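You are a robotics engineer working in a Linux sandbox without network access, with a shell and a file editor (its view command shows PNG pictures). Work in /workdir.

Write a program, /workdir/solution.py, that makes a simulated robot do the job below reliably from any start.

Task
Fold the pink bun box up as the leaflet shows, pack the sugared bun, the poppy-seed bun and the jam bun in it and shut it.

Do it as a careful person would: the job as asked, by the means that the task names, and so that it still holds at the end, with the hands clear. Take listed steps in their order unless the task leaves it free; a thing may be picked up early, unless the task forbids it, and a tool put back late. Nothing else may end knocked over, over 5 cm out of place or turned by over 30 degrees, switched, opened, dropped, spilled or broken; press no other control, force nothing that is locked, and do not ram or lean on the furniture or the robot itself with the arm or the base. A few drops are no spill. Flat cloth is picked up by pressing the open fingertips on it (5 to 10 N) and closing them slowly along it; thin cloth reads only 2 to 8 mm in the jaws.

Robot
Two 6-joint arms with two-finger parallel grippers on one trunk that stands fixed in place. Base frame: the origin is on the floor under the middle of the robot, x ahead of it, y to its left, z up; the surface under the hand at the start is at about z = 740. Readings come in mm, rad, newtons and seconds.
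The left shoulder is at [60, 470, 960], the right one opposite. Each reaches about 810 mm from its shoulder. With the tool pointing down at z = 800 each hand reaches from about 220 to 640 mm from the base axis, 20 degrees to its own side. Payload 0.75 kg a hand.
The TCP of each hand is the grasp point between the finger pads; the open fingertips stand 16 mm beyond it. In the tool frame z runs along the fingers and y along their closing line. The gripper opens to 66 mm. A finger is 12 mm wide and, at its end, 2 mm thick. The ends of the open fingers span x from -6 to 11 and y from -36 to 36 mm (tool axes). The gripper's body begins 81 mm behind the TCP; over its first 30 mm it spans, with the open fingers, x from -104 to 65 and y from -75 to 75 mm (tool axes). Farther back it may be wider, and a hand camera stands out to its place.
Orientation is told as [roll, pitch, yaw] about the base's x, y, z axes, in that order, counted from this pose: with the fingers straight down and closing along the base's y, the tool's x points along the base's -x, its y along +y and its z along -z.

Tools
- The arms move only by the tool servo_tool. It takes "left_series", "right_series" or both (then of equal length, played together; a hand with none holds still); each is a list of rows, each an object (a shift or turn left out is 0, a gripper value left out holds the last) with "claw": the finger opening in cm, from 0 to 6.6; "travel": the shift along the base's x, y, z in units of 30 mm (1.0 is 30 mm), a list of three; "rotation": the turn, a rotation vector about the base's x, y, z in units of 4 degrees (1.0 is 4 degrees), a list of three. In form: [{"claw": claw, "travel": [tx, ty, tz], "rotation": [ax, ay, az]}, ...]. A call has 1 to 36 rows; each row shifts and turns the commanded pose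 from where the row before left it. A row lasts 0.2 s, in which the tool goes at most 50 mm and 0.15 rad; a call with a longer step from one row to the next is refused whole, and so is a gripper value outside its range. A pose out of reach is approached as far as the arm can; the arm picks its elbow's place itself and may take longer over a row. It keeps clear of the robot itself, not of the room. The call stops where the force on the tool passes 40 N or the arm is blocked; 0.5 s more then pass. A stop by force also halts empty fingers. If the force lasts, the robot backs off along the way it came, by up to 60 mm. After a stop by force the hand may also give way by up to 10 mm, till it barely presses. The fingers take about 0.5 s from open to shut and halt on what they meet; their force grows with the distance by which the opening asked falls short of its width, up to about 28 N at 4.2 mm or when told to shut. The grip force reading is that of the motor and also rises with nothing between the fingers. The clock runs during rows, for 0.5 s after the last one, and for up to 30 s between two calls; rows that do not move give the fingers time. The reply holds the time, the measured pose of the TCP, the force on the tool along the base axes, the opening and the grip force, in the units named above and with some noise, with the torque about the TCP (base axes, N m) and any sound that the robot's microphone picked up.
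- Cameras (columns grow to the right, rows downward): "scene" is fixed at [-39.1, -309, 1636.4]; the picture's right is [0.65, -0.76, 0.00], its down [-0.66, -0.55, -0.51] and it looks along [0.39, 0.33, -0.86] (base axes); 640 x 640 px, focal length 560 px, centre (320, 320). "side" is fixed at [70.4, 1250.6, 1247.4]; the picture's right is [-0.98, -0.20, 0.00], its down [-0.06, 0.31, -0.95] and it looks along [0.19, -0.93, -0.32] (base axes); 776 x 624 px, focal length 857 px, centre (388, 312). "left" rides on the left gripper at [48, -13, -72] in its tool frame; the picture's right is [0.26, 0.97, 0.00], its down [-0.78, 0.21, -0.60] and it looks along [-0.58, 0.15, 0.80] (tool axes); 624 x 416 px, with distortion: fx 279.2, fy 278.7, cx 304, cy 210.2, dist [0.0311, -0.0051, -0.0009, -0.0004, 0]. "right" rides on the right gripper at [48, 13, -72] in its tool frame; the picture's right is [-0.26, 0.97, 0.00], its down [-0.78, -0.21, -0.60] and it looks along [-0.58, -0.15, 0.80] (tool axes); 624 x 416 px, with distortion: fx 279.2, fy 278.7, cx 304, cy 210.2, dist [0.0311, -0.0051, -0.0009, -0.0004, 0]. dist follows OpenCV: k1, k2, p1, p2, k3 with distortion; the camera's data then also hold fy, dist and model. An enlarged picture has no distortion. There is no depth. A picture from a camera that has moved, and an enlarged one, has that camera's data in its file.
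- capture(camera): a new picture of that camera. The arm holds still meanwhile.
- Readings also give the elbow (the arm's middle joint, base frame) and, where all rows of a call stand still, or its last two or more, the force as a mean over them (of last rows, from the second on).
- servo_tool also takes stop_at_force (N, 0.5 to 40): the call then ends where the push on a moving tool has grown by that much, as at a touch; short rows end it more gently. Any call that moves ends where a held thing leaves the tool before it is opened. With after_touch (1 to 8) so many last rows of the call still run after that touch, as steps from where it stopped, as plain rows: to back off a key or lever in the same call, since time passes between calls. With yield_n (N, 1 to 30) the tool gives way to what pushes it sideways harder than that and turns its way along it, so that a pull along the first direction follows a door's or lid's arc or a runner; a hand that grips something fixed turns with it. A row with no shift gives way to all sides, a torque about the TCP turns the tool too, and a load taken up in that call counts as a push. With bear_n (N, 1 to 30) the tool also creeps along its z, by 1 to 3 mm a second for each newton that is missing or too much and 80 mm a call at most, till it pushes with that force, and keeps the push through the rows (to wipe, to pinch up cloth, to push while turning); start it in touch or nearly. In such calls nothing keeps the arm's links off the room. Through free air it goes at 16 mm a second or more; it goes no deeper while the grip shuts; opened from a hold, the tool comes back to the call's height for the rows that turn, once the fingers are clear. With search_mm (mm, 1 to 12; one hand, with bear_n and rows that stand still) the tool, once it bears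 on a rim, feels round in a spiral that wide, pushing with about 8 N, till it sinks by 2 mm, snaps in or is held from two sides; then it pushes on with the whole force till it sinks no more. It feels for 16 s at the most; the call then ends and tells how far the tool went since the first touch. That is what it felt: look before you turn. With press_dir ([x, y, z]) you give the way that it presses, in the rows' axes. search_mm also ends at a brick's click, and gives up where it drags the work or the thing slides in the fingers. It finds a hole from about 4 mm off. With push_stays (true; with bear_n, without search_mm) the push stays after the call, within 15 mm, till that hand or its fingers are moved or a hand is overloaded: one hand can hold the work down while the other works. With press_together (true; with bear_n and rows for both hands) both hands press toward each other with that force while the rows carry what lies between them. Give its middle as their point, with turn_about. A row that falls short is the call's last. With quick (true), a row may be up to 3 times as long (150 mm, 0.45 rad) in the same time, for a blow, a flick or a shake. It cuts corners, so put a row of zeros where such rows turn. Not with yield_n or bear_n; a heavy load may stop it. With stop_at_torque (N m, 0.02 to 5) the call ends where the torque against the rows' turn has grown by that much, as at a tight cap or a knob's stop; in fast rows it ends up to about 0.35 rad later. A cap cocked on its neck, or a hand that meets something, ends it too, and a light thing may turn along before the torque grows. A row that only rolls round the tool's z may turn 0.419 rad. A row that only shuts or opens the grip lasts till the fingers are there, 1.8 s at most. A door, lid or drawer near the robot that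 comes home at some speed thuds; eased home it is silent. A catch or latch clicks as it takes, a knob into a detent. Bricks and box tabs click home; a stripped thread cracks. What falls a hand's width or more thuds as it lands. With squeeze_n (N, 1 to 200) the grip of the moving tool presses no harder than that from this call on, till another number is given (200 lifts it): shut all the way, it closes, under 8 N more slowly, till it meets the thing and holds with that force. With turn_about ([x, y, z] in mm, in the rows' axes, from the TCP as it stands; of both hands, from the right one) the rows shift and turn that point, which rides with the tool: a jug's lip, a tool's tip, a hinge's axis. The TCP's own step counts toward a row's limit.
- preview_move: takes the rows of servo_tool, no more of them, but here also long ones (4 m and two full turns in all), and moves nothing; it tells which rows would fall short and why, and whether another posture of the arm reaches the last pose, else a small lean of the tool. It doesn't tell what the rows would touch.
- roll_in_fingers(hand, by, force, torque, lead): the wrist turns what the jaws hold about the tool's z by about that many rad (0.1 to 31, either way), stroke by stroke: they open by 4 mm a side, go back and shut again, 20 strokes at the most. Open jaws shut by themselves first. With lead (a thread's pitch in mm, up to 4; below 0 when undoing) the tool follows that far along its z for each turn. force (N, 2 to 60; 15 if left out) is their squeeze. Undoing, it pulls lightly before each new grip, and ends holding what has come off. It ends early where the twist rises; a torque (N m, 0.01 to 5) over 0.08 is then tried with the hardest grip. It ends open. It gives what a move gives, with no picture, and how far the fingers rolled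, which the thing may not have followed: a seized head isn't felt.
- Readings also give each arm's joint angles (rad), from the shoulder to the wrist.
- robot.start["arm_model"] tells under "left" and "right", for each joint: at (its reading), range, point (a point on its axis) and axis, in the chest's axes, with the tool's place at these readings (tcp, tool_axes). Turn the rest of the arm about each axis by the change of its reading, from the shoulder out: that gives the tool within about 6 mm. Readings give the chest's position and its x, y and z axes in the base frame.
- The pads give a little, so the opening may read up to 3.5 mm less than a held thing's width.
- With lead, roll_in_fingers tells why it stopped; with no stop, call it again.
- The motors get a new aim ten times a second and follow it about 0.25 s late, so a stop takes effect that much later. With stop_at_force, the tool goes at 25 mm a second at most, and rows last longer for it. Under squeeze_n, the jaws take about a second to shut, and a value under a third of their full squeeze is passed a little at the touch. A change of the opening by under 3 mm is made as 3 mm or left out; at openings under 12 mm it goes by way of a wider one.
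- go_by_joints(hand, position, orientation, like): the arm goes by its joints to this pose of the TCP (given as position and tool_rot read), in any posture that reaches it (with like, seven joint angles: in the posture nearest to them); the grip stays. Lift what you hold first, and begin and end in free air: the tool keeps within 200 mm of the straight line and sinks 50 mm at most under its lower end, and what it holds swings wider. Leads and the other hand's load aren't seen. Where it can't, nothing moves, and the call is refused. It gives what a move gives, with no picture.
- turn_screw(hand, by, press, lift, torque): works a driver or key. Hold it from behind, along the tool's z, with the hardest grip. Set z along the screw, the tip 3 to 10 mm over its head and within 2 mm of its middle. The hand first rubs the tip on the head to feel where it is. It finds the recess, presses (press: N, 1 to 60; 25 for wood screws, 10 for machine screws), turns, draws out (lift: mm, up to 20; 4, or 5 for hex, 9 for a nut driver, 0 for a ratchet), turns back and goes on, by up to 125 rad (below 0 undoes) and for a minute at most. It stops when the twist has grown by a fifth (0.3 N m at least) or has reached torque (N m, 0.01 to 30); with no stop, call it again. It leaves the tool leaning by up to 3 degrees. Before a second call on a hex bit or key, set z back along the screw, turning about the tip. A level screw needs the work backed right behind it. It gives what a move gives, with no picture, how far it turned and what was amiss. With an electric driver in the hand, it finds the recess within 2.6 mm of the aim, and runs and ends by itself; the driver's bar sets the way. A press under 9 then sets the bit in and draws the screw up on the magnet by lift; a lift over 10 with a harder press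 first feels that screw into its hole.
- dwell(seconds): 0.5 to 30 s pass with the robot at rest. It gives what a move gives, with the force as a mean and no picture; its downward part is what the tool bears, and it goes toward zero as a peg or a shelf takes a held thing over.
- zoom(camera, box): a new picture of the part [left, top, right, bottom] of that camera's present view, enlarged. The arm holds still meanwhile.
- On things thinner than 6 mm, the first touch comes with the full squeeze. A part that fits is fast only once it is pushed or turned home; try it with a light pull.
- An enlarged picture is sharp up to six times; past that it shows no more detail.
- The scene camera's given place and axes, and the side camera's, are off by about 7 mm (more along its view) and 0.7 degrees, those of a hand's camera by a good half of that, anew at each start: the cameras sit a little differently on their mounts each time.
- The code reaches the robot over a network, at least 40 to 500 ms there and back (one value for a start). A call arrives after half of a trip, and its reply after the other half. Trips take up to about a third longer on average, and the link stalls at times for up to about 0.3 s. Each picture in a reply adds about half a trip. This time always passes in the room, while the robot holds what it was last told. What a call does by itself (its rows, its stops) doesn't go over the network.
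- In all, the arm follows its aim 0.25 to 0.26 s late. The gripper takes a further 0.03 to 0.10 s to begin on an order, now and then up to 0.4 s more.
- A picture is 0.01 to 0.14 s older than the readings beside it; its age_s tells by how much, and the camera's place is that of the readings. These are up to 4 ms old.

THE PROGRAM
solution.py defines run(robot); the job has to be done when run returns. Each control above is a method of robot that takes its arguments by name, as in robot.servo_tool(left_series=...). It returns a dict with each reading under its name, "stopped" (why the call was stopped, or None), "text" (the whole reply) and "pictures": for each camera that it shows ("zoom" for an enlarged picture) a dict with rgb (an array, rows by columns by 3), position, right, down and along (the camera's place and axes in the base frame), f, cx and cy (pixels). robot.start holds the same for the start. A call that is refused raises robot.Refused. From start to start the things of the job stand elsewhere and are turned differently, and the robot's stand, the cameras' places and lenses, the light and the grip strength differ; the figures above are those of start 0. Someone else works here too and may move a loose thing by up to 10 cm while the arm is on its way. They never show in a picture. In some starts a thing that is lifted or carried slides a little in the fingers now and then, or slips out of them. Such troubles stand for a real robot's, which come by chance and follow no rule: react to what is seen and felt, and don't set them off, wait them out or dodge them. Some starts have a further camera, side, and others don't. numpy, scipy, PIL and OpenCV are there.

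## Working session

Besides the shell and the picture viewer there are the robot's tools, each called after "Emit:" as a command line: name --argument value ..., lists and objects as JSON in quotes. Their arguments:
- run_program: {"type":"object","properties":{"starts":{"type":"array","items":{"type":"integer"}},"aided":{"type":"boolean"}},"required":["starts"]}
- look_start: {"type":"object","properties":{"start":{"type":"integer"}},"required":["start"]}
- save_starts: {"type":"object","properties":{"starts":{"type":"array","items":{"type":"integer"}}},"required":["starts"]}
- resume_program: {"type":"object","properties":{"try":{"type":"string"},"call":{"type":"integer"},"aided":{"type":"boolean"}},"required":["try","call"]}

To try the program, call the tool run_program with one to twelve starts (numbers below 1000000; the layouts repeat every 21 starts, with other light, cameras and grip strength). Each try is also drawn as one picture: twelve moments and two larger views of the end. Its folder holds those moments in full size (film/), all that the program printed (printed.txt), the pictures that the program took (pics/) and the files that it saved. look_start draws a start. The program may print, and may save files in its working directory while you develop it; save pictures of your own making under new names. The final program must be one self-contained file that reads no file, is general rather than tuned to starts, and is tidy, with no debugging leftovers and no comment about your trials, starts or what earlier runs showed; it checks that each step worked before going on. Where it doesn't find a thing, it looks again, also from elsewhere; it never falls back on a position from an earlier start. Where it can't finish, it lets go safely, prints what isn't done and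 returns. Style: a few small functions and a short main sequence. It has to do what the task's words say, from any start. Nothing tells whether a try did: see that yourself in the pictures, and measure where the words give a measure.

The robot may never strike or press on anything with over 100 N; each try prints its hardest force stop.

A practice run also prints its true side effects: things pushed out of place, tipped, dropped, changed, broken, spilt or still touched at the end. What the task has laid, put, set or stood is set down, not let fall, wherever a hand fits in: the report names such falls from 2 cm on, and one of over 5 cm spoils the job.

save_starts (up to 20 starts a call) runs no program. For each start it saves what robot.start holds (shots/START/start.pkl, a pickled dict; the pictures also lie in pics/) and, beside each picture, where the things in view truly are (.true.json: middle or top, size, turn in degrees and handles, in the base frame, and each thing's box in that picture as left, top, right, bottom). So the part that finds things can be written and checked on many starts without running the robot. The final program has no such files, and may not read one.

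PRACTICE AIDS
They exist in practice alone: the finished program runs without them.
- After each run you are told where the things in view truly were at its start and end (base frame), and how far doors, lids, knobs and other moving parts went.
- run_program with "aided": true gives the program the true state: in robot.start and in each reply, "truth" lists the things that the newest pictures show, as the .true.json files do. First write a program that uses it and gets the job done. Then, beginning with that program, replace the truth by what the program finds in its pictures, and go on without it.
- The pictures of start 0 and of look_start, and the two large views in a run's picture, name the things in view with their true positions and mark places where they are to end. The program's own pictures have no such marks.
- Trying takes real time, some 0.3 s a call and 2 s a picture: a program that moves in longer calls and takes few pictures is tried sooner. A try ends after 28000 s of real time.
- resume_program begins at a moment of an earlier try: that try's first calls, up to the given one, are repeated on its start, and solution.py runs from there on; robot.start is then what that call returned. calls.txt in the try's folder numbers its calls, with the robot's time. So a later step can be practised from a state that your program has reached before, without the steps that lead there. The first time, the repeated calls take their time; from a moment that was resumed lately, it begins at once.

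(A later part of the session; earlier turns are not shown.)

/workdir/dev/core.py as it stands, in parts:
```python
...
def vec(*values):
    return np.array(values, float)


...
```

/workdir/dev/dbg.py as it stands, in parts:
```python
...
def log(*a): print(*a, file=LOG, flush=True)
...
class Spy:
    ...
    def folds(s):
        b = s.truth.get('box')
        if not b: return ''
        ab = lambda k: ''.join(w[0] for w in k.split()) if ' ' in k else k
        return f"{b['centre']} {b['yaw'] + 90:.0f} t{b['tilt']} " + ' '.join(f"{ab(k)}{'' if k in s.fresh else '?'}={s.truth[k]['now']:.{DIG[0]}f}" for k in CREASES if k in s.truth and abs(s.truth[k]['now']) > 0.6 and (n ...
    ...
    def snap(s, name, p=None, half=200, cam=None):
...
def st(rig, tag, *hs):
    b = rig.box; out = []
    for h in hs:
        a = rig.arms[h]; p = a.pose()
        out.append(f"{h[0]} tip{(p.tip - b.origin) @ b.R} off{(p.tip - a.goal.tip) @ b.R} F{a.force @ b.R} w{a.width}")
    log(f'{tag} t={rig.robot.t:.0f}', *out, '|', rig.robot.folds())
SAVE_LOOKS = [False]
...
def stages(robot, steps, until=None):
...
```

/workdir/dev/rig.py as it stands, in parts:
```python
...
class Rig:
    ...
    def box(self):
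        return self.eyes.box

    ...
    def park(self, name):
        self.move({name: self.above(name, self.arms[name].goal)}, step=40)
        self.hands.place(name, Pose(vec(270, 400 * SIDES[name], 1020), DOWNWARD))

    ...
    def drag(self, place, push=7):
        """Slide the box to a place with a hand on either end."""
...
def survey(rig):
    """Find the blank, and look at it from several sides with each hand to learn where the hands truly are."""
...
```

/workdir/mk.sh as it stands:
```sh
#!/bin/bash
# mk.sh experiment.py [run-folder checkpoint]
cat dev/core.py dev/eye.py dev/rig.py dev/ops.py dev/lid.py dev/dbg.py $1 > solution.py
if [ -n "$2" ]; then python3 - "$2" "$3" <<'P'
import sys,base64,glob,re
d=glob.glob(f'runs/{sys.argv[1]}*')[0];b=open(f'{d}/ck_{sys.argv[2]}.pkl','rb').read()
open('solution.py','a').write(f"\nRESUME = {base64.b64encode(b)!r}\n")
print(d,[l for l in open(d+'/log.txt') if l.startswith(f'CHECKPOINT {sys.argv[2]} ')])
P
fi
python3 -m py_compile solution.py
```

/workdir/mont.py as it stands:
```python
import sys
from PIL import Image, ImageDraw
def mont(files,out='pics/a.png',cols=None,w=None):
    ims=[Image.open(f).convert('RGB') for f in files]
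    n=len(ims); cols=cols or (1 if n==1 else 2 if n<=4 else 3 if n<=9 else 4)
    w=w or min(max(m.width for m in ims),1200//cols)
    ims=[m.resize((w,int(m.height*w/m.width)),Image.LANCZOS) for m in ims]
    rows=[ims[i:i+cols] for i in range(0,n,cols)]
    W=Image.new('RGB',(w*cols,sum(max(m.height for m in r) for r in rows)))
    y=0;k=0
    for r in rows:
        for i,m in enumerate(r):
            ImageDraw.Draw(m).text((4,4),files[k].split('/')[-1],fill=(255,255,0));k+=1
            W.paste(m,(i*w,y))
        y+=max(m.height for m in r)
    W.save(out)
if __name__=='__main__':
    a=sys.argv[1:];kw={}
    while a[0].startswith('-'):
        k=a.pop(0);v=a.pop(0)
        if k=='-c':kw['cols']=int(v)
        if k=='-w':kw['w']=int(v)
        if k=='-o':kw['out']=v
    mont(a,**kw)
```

```bash
cd /workdir && cat > /tmp/e.py <<'E'
def s_survey(rig):
    SAVE_LOOKS[0] = 1
    survey(rig); log('TRUE', rig.robot.folds())
    for _ in range(2):
        if (np.abs(rig.box.place - (347, 190, 0)) > (8, 10, 4)).any(): rig.drag(vec(347, 190, 0)); st(rig, 'dragged', 'left')
    rig.park('right'); rig.park('left')
    rig.robot.snap('towel', vec(350, 400, 760), 200, 'scene')
def run(robot):
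    stages(robot, [('survey', s_survey)])
E
./mk.sh /tmp/e.py
```

```text
(no output)
```

Emit:
run_program --starts '[2,12,19,7]' --aided true

```text
start 2: the program ran to its end; ended at 14 s after 10 calls; force stops 0; side effects: none; picture: runs/083_start2/film.png
truly, at the start (base frame, mm): pink bun box middle [312.0, 71.0, 741.0], turned -63.0 degrees; sugared bun middle [445.0, -251.0, 762.0], turned 23.0 degrees; pink bun box inside top [316.0, 72.0, 742.0], turned -63.0 degrees; poppy-seed bun middle [478.0, -330.0, 762.0], turned 93.0 degrees; jam bun middle [511.0, -408.0, 762.0], turned 163.0 degrees; bun platter middle [478.0, -330.0, 745.0], turned -157.0 degrees; pink bun box front wall middle [237.0, 33.0, 741.0], turned to 0.0 degrees (shut 90.0, open 0.0); pink bun box back wall middle [388.0, 109.0, 741.0], turned to -0.0 degrees (shut 90.0, open 0.0); pink bun box right front ear middle [295.0, -80.0, 741.0], turned to -0.0 degrees (shut 90.0, open 0.0); pink bun box left front ear middle [181.0, 147.0, 741.0], turned to -0.0 degrees (shut 90.0, open 0.0); pink bun box right outer wall middle [374.0, -52.0, 741.0], turned to -0.0 degrees (shut 90.0, open 0.0); pink bun box left outer wall middle [251.0, 193.0, 741.0], turned to -0.0 degrees (shut 90.0, open 0.0); pink bun box right back ear middle [443.0, -6.0, 741.0], turned to 0.0 degrees (shut 90.0, open 0.0); pink bun box left back ear middle [329.0, 221.0, 741.0], turned to 0.0 degrees (shut 90.0, open 0.0); pink bun box right wall top middle [389.0, -82.0, 741.0], turned to 0.0 degrees (shut 90.0, open 0.0); pink bun box left wall top middle [236.0, 223.0, 741.0], turned to 0.0 degrees (shut 90.0, open 0.0)
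truly, at the end (base frame, mm): pink bun box middle [312.0, 71.0, 741.0], turned -63.0 degrees; sugared bun middle [445.0, -251.0, 762.0], turned 23.0 degrees; pink bun box inside top [316.0, 72.0, 742.0], turned -63.0 degrees; poppy-seed bun middle [478.0, -330.0, 762.0], turned 93.0 degrees; jam bun middle [511.0, -408.0, 762.0], turned 163.0 degrees; pink bun box front wall middle [237.0, 33.0, 741.0], turned to 0.0 degrees (shut 90.0, open 0.0); pink bun box left front ear middle [181.0, 147.0, 741.0], turned to -0.0 degrees (shut 90.0, open 0.0); pink bun box right front ear middle [295.0, -80.0, 741.0], turned to -0.0 degrees (shut 90.0, open 0.0); pink bun box left outer wall middle [251.0, 193.0, 741.0], turned to -0.0 degrees (shut 90.0, open 0.0); pink bun box right outer wall middle [374.0, -52.0, 741.0], turned to -0.0 degrees (shut 90.0, open 0.0); pink bun box left wall top middle [236.0, 223.0, 741.0], turned to 0.0 degrees (shut 90.0, open 0.0); pink bun box back wall middle [388.0, 109.0, 741.0], turned to -0.0 degrees (shut 90.0, open 0.0); pink bun box right wall top middle [389.0, -82.0, 741.0], turned to 0.0 degrees (shut 90.0, open 0.0); pink bun box left inner wall middle [221.0, 252.0, 741.0], turned to 0.0 degrees (shut 90.0, open 0.0); pink bun box left back ear middle [329.0, 221.0, 741.0], turned to 0.0 degrees (shut 90.0, open 0.0); pink bun box right back ear middle [443.0, -6.0, 741.0], turned to 0.0 degrees (shut 90.0, open 0.0)
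truly, parts that move: pink bun box front wall turns from 90 (shut) to 0 (open) degrees: 0 at the start, 0 to 0 on the way, 0 at the end; pink bun box back wall turns from 90 (shut) to 0 (open) degrees: -0 at the start, -0 to -0 on the way, -0 at the end; pink bun box right front ear turns from 90 (shut) to 0 (open) degrees: -0 at the start, -0 to -0 on the way, -0 at the end; pink bun box left front ear turns from 90 (shut) to 0 (open) degrees: -0 at the start, -0 to -0 on the way, -0 at the end; pink bun box right outer wall turns from 90 (shut) to 0 (open) degrees: -0 at the start, -0 to -0 on the way, -0 at the end; pink bun box left outer wall turns from 90 (shut) to 0 (open) degrees: -0 at the start, -0 to -0 on the way, -0 at the end; pink bun box right back ear turns from 90 (shut) to 0 (open) degrees: 0 at the start, 0 to 0 on the way, 0 at the end; pink bun box left back ear turns from 90 (shut) to 0 (open) degrees: 0 at the start, 0 to 0 on the way, 0 at the end

start 12: the program ran to its end; ended at 16 s after 10 calls; force stops 0; side effects: none; picture: runs/083_start12/film.png
truly, at the start (base frame, mm): pink bun box middle [281.0, 60.0, 741.0], turned -56.0 degrees; sugared bun middle [431.0, -313.0, 762.0], turned 52.0 degrees; pink bun box inside top [284.0, 62.0, 742.0], turned -56.0 degrees; poppy-seed bun middle [498.0, -365.0, 762.0], turned 122.0 degrees; jam bun middle [565.0, -417.0, 762.0], turned -168.0 degrees; pink bun box right back ear middle [421.0, 1.0, 741.0], turned to 0.0 degrees (shut 90.0, open 0.0); pink bun box back wall middle [351.0, 107.0, 741.0], turned to -0.0 degrees (shut 90.0, open 0.0); pink bun box right outer wall middle [358.0, -53.0, 741.0], turned to -0.0 degrees (shut 90.0, open 0.0); bun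 platter middle [498.0, -365.0, 745.0], turned -128.0 degrees; pink bun box right wall top middle [376.0, -81.0, 741.0], turned to 0.0 degrees (shut 90.0, open 0.0); pink bun box right lid wing middle [489.0, 54.0, 741.0], turned to 0.0 degrees (shut 90.0, open 0.0); pink bun box right front ear middle [283.0, -91.0, 741.0], turned to -0.0 degrees (shut 90.0, open 0.0); pink bun box lid middle [420.0, 154.0, 741.0], turned to -0.0 degrees (shut 90.0, open 0.0); pink bun box front wall middle [211.0, 13.0, 741.0], turned to 0.0 degrees (shut 90.0, open 0.0); pink bun box right inner wall middle [394.0, -108.0, 741.0], turned to 0.0 degrees (shut 90.0, open 0.0); pink bun box left back ear middle [279.0, 212.0, 741.0], turned to 0.0 degrees (shut 90.0, open 0.0)
truly, at the end (base frame, mm): pink bun box middle [281.0, 60.0, 741.0], turned -56.0 degrees; sugared bun middle [431.0, -313.0, 762.0], turned 52.0 degrees; pink bun box inside top [284.0, 62.0, 742.0], turned -56.0 degrees; poppy-seed bun middle [498.0, -365.0, 762.0], turned 122.0 degrees; jam bun middle [565.0, -417.0, 762.0], turned -168.0 degrees; pink bun box front wall middle [211.0, 13.0, 741.0], turned to 0.0 degrees (shut 90.0, open 0.0); pink bun box right front ear middle [283.0, -91.0, 741.0], turned to -0.0 degrees (shut 90.0, open 0.0); pink bun box left front ear middle [141.0, 119.0, 741.0], turned to -0.0 degrees (shut 90.0, open 0.0); pink bun box right outer wall middle [358.0, -53.0, 741.0], turned to -0.0 degrees (shut 90.0, open 0.0); pink bun box left outer wall middle [204.0, 174.0, 741.0], turned to -0.0 degrees (shut 90.0, open 0.0); pink bun box back wall middle [351.0, 107.0, 741.0], turned to -0.0 degrees (shut 90.0, open 0.0); pink bun box right wall top middle [376.0, -81.0, 741.0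], turned to 0.0 degrees (shut 90.0, open 0.0); pink bun box left wall top middle [186.0, 201.0, 741.0], turned to 0.0 degrees (shut 90.0, open 0.0); pink bun box right back ear middle [421.0, 1.0, 741.0], turned to 0.0 degrees (shut 90.0, open 0.0); pink bun box left back ear middle [279.0, 212.0, 741.0], turned to 0.0 degrees (shut 90.0, open 0.0); pink bun box right inner wall middle [394.0, -108.0, 741.0], turned to 0.0 degrees (shut 90.0, open 0.0)
truly, parts that move: pink bun box right back ear turns from 90 (shut) to 0 (open) degrees: 0 at the start, 0 to 0 on the way, 0 at the end; pink bun box back wall turns from 90 (shut) to 0 (open) degrees: -0 at the start, -0 to -0 on the way, -0 at the end; pink bun box right outer wall turns from 90 (shut) to 0 (open) degrees: -0 at the start, -0 to -0 on the way, -0 at the end; pink bun box right wall top turns from 90 (shut) to 0 (open) degrees: 0 at the start, 0 to 0 on the way, 0 at the end; pink bun box right lid wing turns from 90 (shut) to 0 (open) degrees: 0 at the start, 0 to 0 on the way, 0 at the end; pink bun box right front ear turns from 90 (shut) to 0 (open) degrees: -0 at the start, -0 to -0 on the way, -0 at the end; pink bun box lid turns from 90 (shut) to 0 (open) degrees: -0 at the start, -0 to -0 on the way, -0 at the end; pink bun box front wall turns from 90 (shut) to 0 (open) degrees: 0 at the start, 0 to 0 on the way, 0 at the end

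start 19: the program ran to its end; ended at 45 s after 32 calls; force stops 0; side effects: none; picture: runs/083_start19/film.png
truly, at the start (base frame, mm): pink bun box middle [432.0, 194.0, 741.0], turned -78.0 degrees; sugared bun middle [607.0, -232.0, 762.0], turned 172.0 degrees; pink bun box inside top [436.0, 195.0, 742.0], turned -78.0 degrees; poppy-seed bun middle [619.0, -148.0, 762.0], turned -118.0 degrees; jam bun middle [631.0, -64.0, 762.0], turned -48.0 degrees; kefir jar lid middle [520.0, -638.0, 747.0], turned 90.0 degrees; pink bun box front wall middle [349.0, 176.0, 741.0], turned to 0.0 degrees (shut 90.0, open 0.0); kefir maker middle [550.0, -810.0, 767.0], turned -90.0 degrees; pink bun box right front ear middle [377.0, 52.0, 741.0], turned to -0.0 degrees (shut 90.0, open 0.0); kefir jar lid middle [520.0, -560.0, 747.0], turned 90.0 degrees; pink bun box left front ear middle [324.0, 301.0, 741.0], turned to -0.0 degrees (shut 90.0, open 0.0); kefir jar lid middle [602.0, -638.0, 747.0], turned 90.0 degrees; pink bun box right outer wall middle [461.0, 60.0, 741.0], turned to -0.0 degrees (shut 90.0, open 0.0); kefir jar lid middle [520.0, -482.0, 747.0], turned 90.0 degrees; pink bun box right wall top middle [468.0, 27.0, 741.0], turned to 0.0 degrees (shut 90.0, open 0.0); pink bun box left outer wall middle [403.0, 328.0, 741.0], turned to -0.0 degrees (shut 90.0, open 0.0)
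truly, at the end (base frame, mm): pink bun box middle [432.0, 194.0, 741.0], turned -78.0 degrees; sugared bun middle [607.0, -232.0, 762.0], turned 172.0 degrees; pink bun box inside top [436.0, 195.0, 742.0], turned -78.0 degrees; poppy-seed bun middle [619.0, -148.0, 762.0], turned -118.0 degrees; jam bun middle [631.0, -64.0, 762.0], turned -48.0 degrees; pink bun box left outer wall middle [403.0, 328.0, 741.0], turned to -0.0 degrees (shut 90.0, open 0.0); pink bun box left back ear middle [486.0, 335.0, 741.0], turned to 0.0 degrees (shut 90.0, open 0.0); pink bun box left wall top middle [396.0, 360.0, 741.0], turned to 0.0 degrees (shut 90.0, open 0.0); pink bun box back wall middle [514.0, 212.0, 741.0], turned to -0.0 degrees (shut 90.0, open 0.0); pink bun box left inner wall middle [389.0, 392.0, 741.0], turned to 0.0 degrees (shut 90.0, open 0.0); pink bun box left front ear middle [324.0, 301.0, 741.0], turned to -0.0 degrees (shut 90.0, open 0.0); pink bun box left lid wing middle [571.0, 348.0, 741.0], turned to 0.0 degrees (shut 90.0, open 0.0); pink bun box front wall middle [349.0, 176.0, 741.0], turned to 0.0 degrees (shut 90.0, open 0.0); pink bun box lid middle [596.0, 229.0, 741.0], turned to -0.0 degrees (shut 90.0, open 0.0); pink bun box right back ear middle [539.0, 87.0, 741.0], turned to 0.0 degrees (shut 90.0, open 0.0); pink bun box right outer wall middle [461.0, 60.0, 741.0], turned to -0.0 degrees (shut 90.0, open 0.0)
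truly, parts that move: pink bun box front wall turns from 90 (shut) to 0 (open) degrees: 0 at the start, 0 to 0 on the way, 0 at the end; pink bun box right front ear turns from 90 (shut) to 0 (open) degrees: -0 at the start, -0 to -0 on the way, -0 at the end; pink bun box left front ear turns from 90 (shut) to 0 (open) degrees: -0 at the start, -0 to -0 on the way, -0 at the end; pink bun box right outer wall turns from 90 (shut) to 0 (open) degrees: -0 at the start, -0 to -0 on the way, -0 at the end; pink bun box right wall top turns from 90 (shut) to 0 (open) degrees: 0 at the start, 0 to 0 on the way, 0 at the end; pink bun box left outer wall turns from 90 (shut) to 0 (open) degrees: -0 at the start, -0 to -0 on the way, -0 at the end; pink bun box right inner wall turns from 90 (shut) to 0 (open) degrees: 0 at the start, 0 to 0 on the way, 0 at the end; pink bun box left wall top turns from 90 (shut) to 0 (open) degrees: 0 at the start, 0 to 0 on the way, 0 at the end

start 7: the program ran to its end; ended at 32 s after 22 calls; force stops 0; side effects: none; picture: runs/083_start7/film.png
truly, at the start (base frame, mm): pink bun box middle [310.0, 30.0, 741.0], turned -107.0 degrees; sugared bun middle [401.0, -179.0, 763.0], turned 73.0 degrees; pink bun box inside top [314.0, 29.0, 742.0], turned -107.0 degrees; poppy-seed bun middle [482.0, -203.0, 763.0], turned 143.0 degrees; jam bun middle [563.0, -228.0, 763.0], turned -147.0 degrees; pink bun box front wall middle [229.0, 55.0, 741.0], turned to 0.0 degrees (shut 90.0, open 0.0); pink bun box right back ear middle [351.0, -116.0, 741.0], turned to -0.0 degrees (shut 90.0, open 0.0); bun platter middle [482.0, -203.0, 746.0], turned -107.0 degrees; pink bun box right lid wing middle [435.0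, -136.0, 741.0], turned to -0.1 degrees (shut 90.0, open 0.0); pink bun box right inner wall middle [249.0, -164.0, 741.0], turned to -0.0 degrees (shut 90.0, open 0.0); pink bun box right wall top middle [259.0, -133.0, 741.0], turned to -0.0 degrees (shut 90.0, open 0.0); pink bun box back wall middle [391.0, 5.0, 741.0], turned to 0.0 degrees (shut 90.0, open 0.0); pink bun box right outer wall middle [269.0, -101.0, 741.0], turned to 0.0 degrees (shut 90.0, open 0.0); pink bun box left front ear middle [268.0, 176.0, 741.0], turned to 0.0 degrees (shut 90.0, open 0.0); pink bun box left outer wall middle [351.0, 161.0, 741.0], turned to -0.0 degrees (shut 90.0, open 0.0); pink bun box right front ear middle [193.0, -67.0, 741.0], turned to 0.0 degrees (shut 90.0, open 0.0)
truly, at the end (base frame, mm): pink bun box middle [310.0, 30.0, 741.0], turned -107.0 degrees; sugared bun middle [401.0, -179.0, 763.0], turned 73.0 degrees; pink bun box inside top [314.0, 29.0, 742.0], turned -107.0 degrees; poppy-seed bun middle [482.0, -203.0, 763.0], turned 143.0 degrees; jam bun middle [563.0, -228.0, 763.0], turned -147.0 degrees; pink bun box front wall middle [229.0, 55.0, 741.0], turned to 0.0 degrees (shut 90.0, open 0.0); pink bun box right front ear middle [193.0, -67.0, 741.0], turned to 0.0 degrees (shut 90.0, open 0.0); pink bun box left front ear middle [268.0, 176.0, 741.0], turned to 0.0 degrees (shut 90.0, open 0.0); pink bun box right outer wall middle [269.0, -101.0, 741.0], turned to 0.0 degrees (shut 90.0, open 0.0); pink bun box left outer wall middle [351.0, 161.0, 741.0], turned to -0.0 degrees (shut 90.0, open 0.0); pink bun box back wall middle [391.0, 5.0, 741.0], turned to 0.0 degrees (shut 90.0, open 0.0); pink bun box right wall top middle [259.0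, -133.0, 741.0], turned to -0.0 degrees (shut 90.0, open 0.0); pink bun box left wall top middle [360.0, 192.0, 741.0], turned to -0.0 degrees (shut 90.0, open 0.0); pink bun box right back ear middle [351.0, -116.0, 741.0], turned to -0.0 degrees (shut 90.0, open 0.0); pink bun box right inner wall middle [249.0, -164.0, 741.0], turned to -0.0 degrees (shut 90.0, open 0.0); pink bun box left back ear middle [427.0, 126.0, 741.0], turned to -0.0 degrees (shut 90.0, open 0.0)
truly, parts that move: pink bun box front wall turns from 90 (shut) to 0 (open) degrees: 0 at the start, 0 to 0 on the way, 0 at the end; pink bun box right back ear turns from 90 (shut) to 0 (open) degrees: -0 at the start, -0 to -0 on the way, -0 at the end; pink bun box right lid wing turns from 90 (shut) to 0 (open) degrees: -0.1 at the start, -0.1 to -0.1 on the way, -0.1 at the end; pink bun box right inner wall turns from 90 (shut) to 0 (open) degrees: -0 at the start, -0 to -0 on the way, -0 at the end; pink bun box right wall top turns from 90 (shut) to 0 (open) degrees: -0 at the start, -0 to -0 on the way, -0 at the end; pink bun box back wall turns from 90 (shut) to 0 (open) degrees: 0 at the start, 0 to 0 on the way, 0 at the end; pink bun box right outer wall turns from 90 (shut) to 0 (open) degrees: 0 at the start, 0 to 0 on the way, 0 at the end; pink bun box left front ear turns from 90 (shut) to 0 (open) degrees: 0 at the start, 0 to 0 on the way, 0 at the end
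```

```bash
cd /workdir; for d in $(ls -d runs/* | tail -4); do echo $d; grep -v KEY $d/log.txt | cut -c1-150 | tail -9; done; python3 mont.py $(for d in $(ls -d runs/* | tail -4); do ls $d/v*.png; done)
```

```text
runs/083_start12
    survey(rig); log('TRUE', rig.robot.folds())
    ~~~~~~^^^^^
  File "solution.py", line 753, in survey
    rig.move({name: views[rig.first_in_reach(name, views)]}, step=45, turn=8)
    ~~~~~~~~^^^^^^^^^^^^^^^^^^^^^^^^^^^^^^^^^^^^^^^^^^^^^^^^^^^^^^^^^^^^^^^^^
  File "solution.py", line 273, in move
    raise Trouble('an arm cannot go where it has to')
<run_path>.Trouble: an arm cannot go where it has to

runs/083_start19
    if (np.abs(rig.box.place - (347, 190, 0)) > (8, 10, 4)).any(): rig.drag(vec(347, 190, 0)); st(rig, 'dragged', 'left')
                                                                   ~~~~~~~~^^^^^^^^^^^^^^^^^^
  File "solution.py", line 706, in drag
    spots[name] = options[self.first_in_reach(name, paths)]
                          ~~~~~~~~~~~~~~~~~~~^^^^^^^^^^^^^
  File "solution.py", line 673, in first_in_reach
    raise Trouble(f'the {name} hand cannot reach its work')
<run_path>.Trouble: the right hand cannot reach its work

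runs/083_start2
    survey(rig); log('TRUE', rig.robot.folds())
    ~~~~~~^^^^^
  File "solution.py", line 753, in survey
    rig.move({name: views[rig.first_in_reach(name, views)]}, step=45, turn=8)
    ~~~~~~~~^^^^^^^^^^^^^^^^^^^^^^^^^^^^^^^^^^^^^^^^^^^^^^^^^^^^^^^^^^^^^^^^^
  File "solution.py", line 273, in move
    raise Trouble('an arm cannot go where it has to')
<run_path>.Trouble: an arm cannot go where it has to

runs/083_start7
    survey(rig); log('TRUE', rig.robot.folds())
    ~~~~~~^^^^^
  File "solution.py", line 753, in survey
    rig.move({name: views[rig.first_in_reach(name, views)]}, step=45, turn=8)
    ~~~~~~~~^^^^^^^^^^^^^^^^^^^^^^^^^^^^^^^^^^^^^^^^^^^^^^^^^^^^^^^^^^^^^^^^^
  File "solution.py", line 273, in move
    raise Trouble('an arm cannot go where it has to')
<run_path>.Trouble: an arm cannot go where it has to
```

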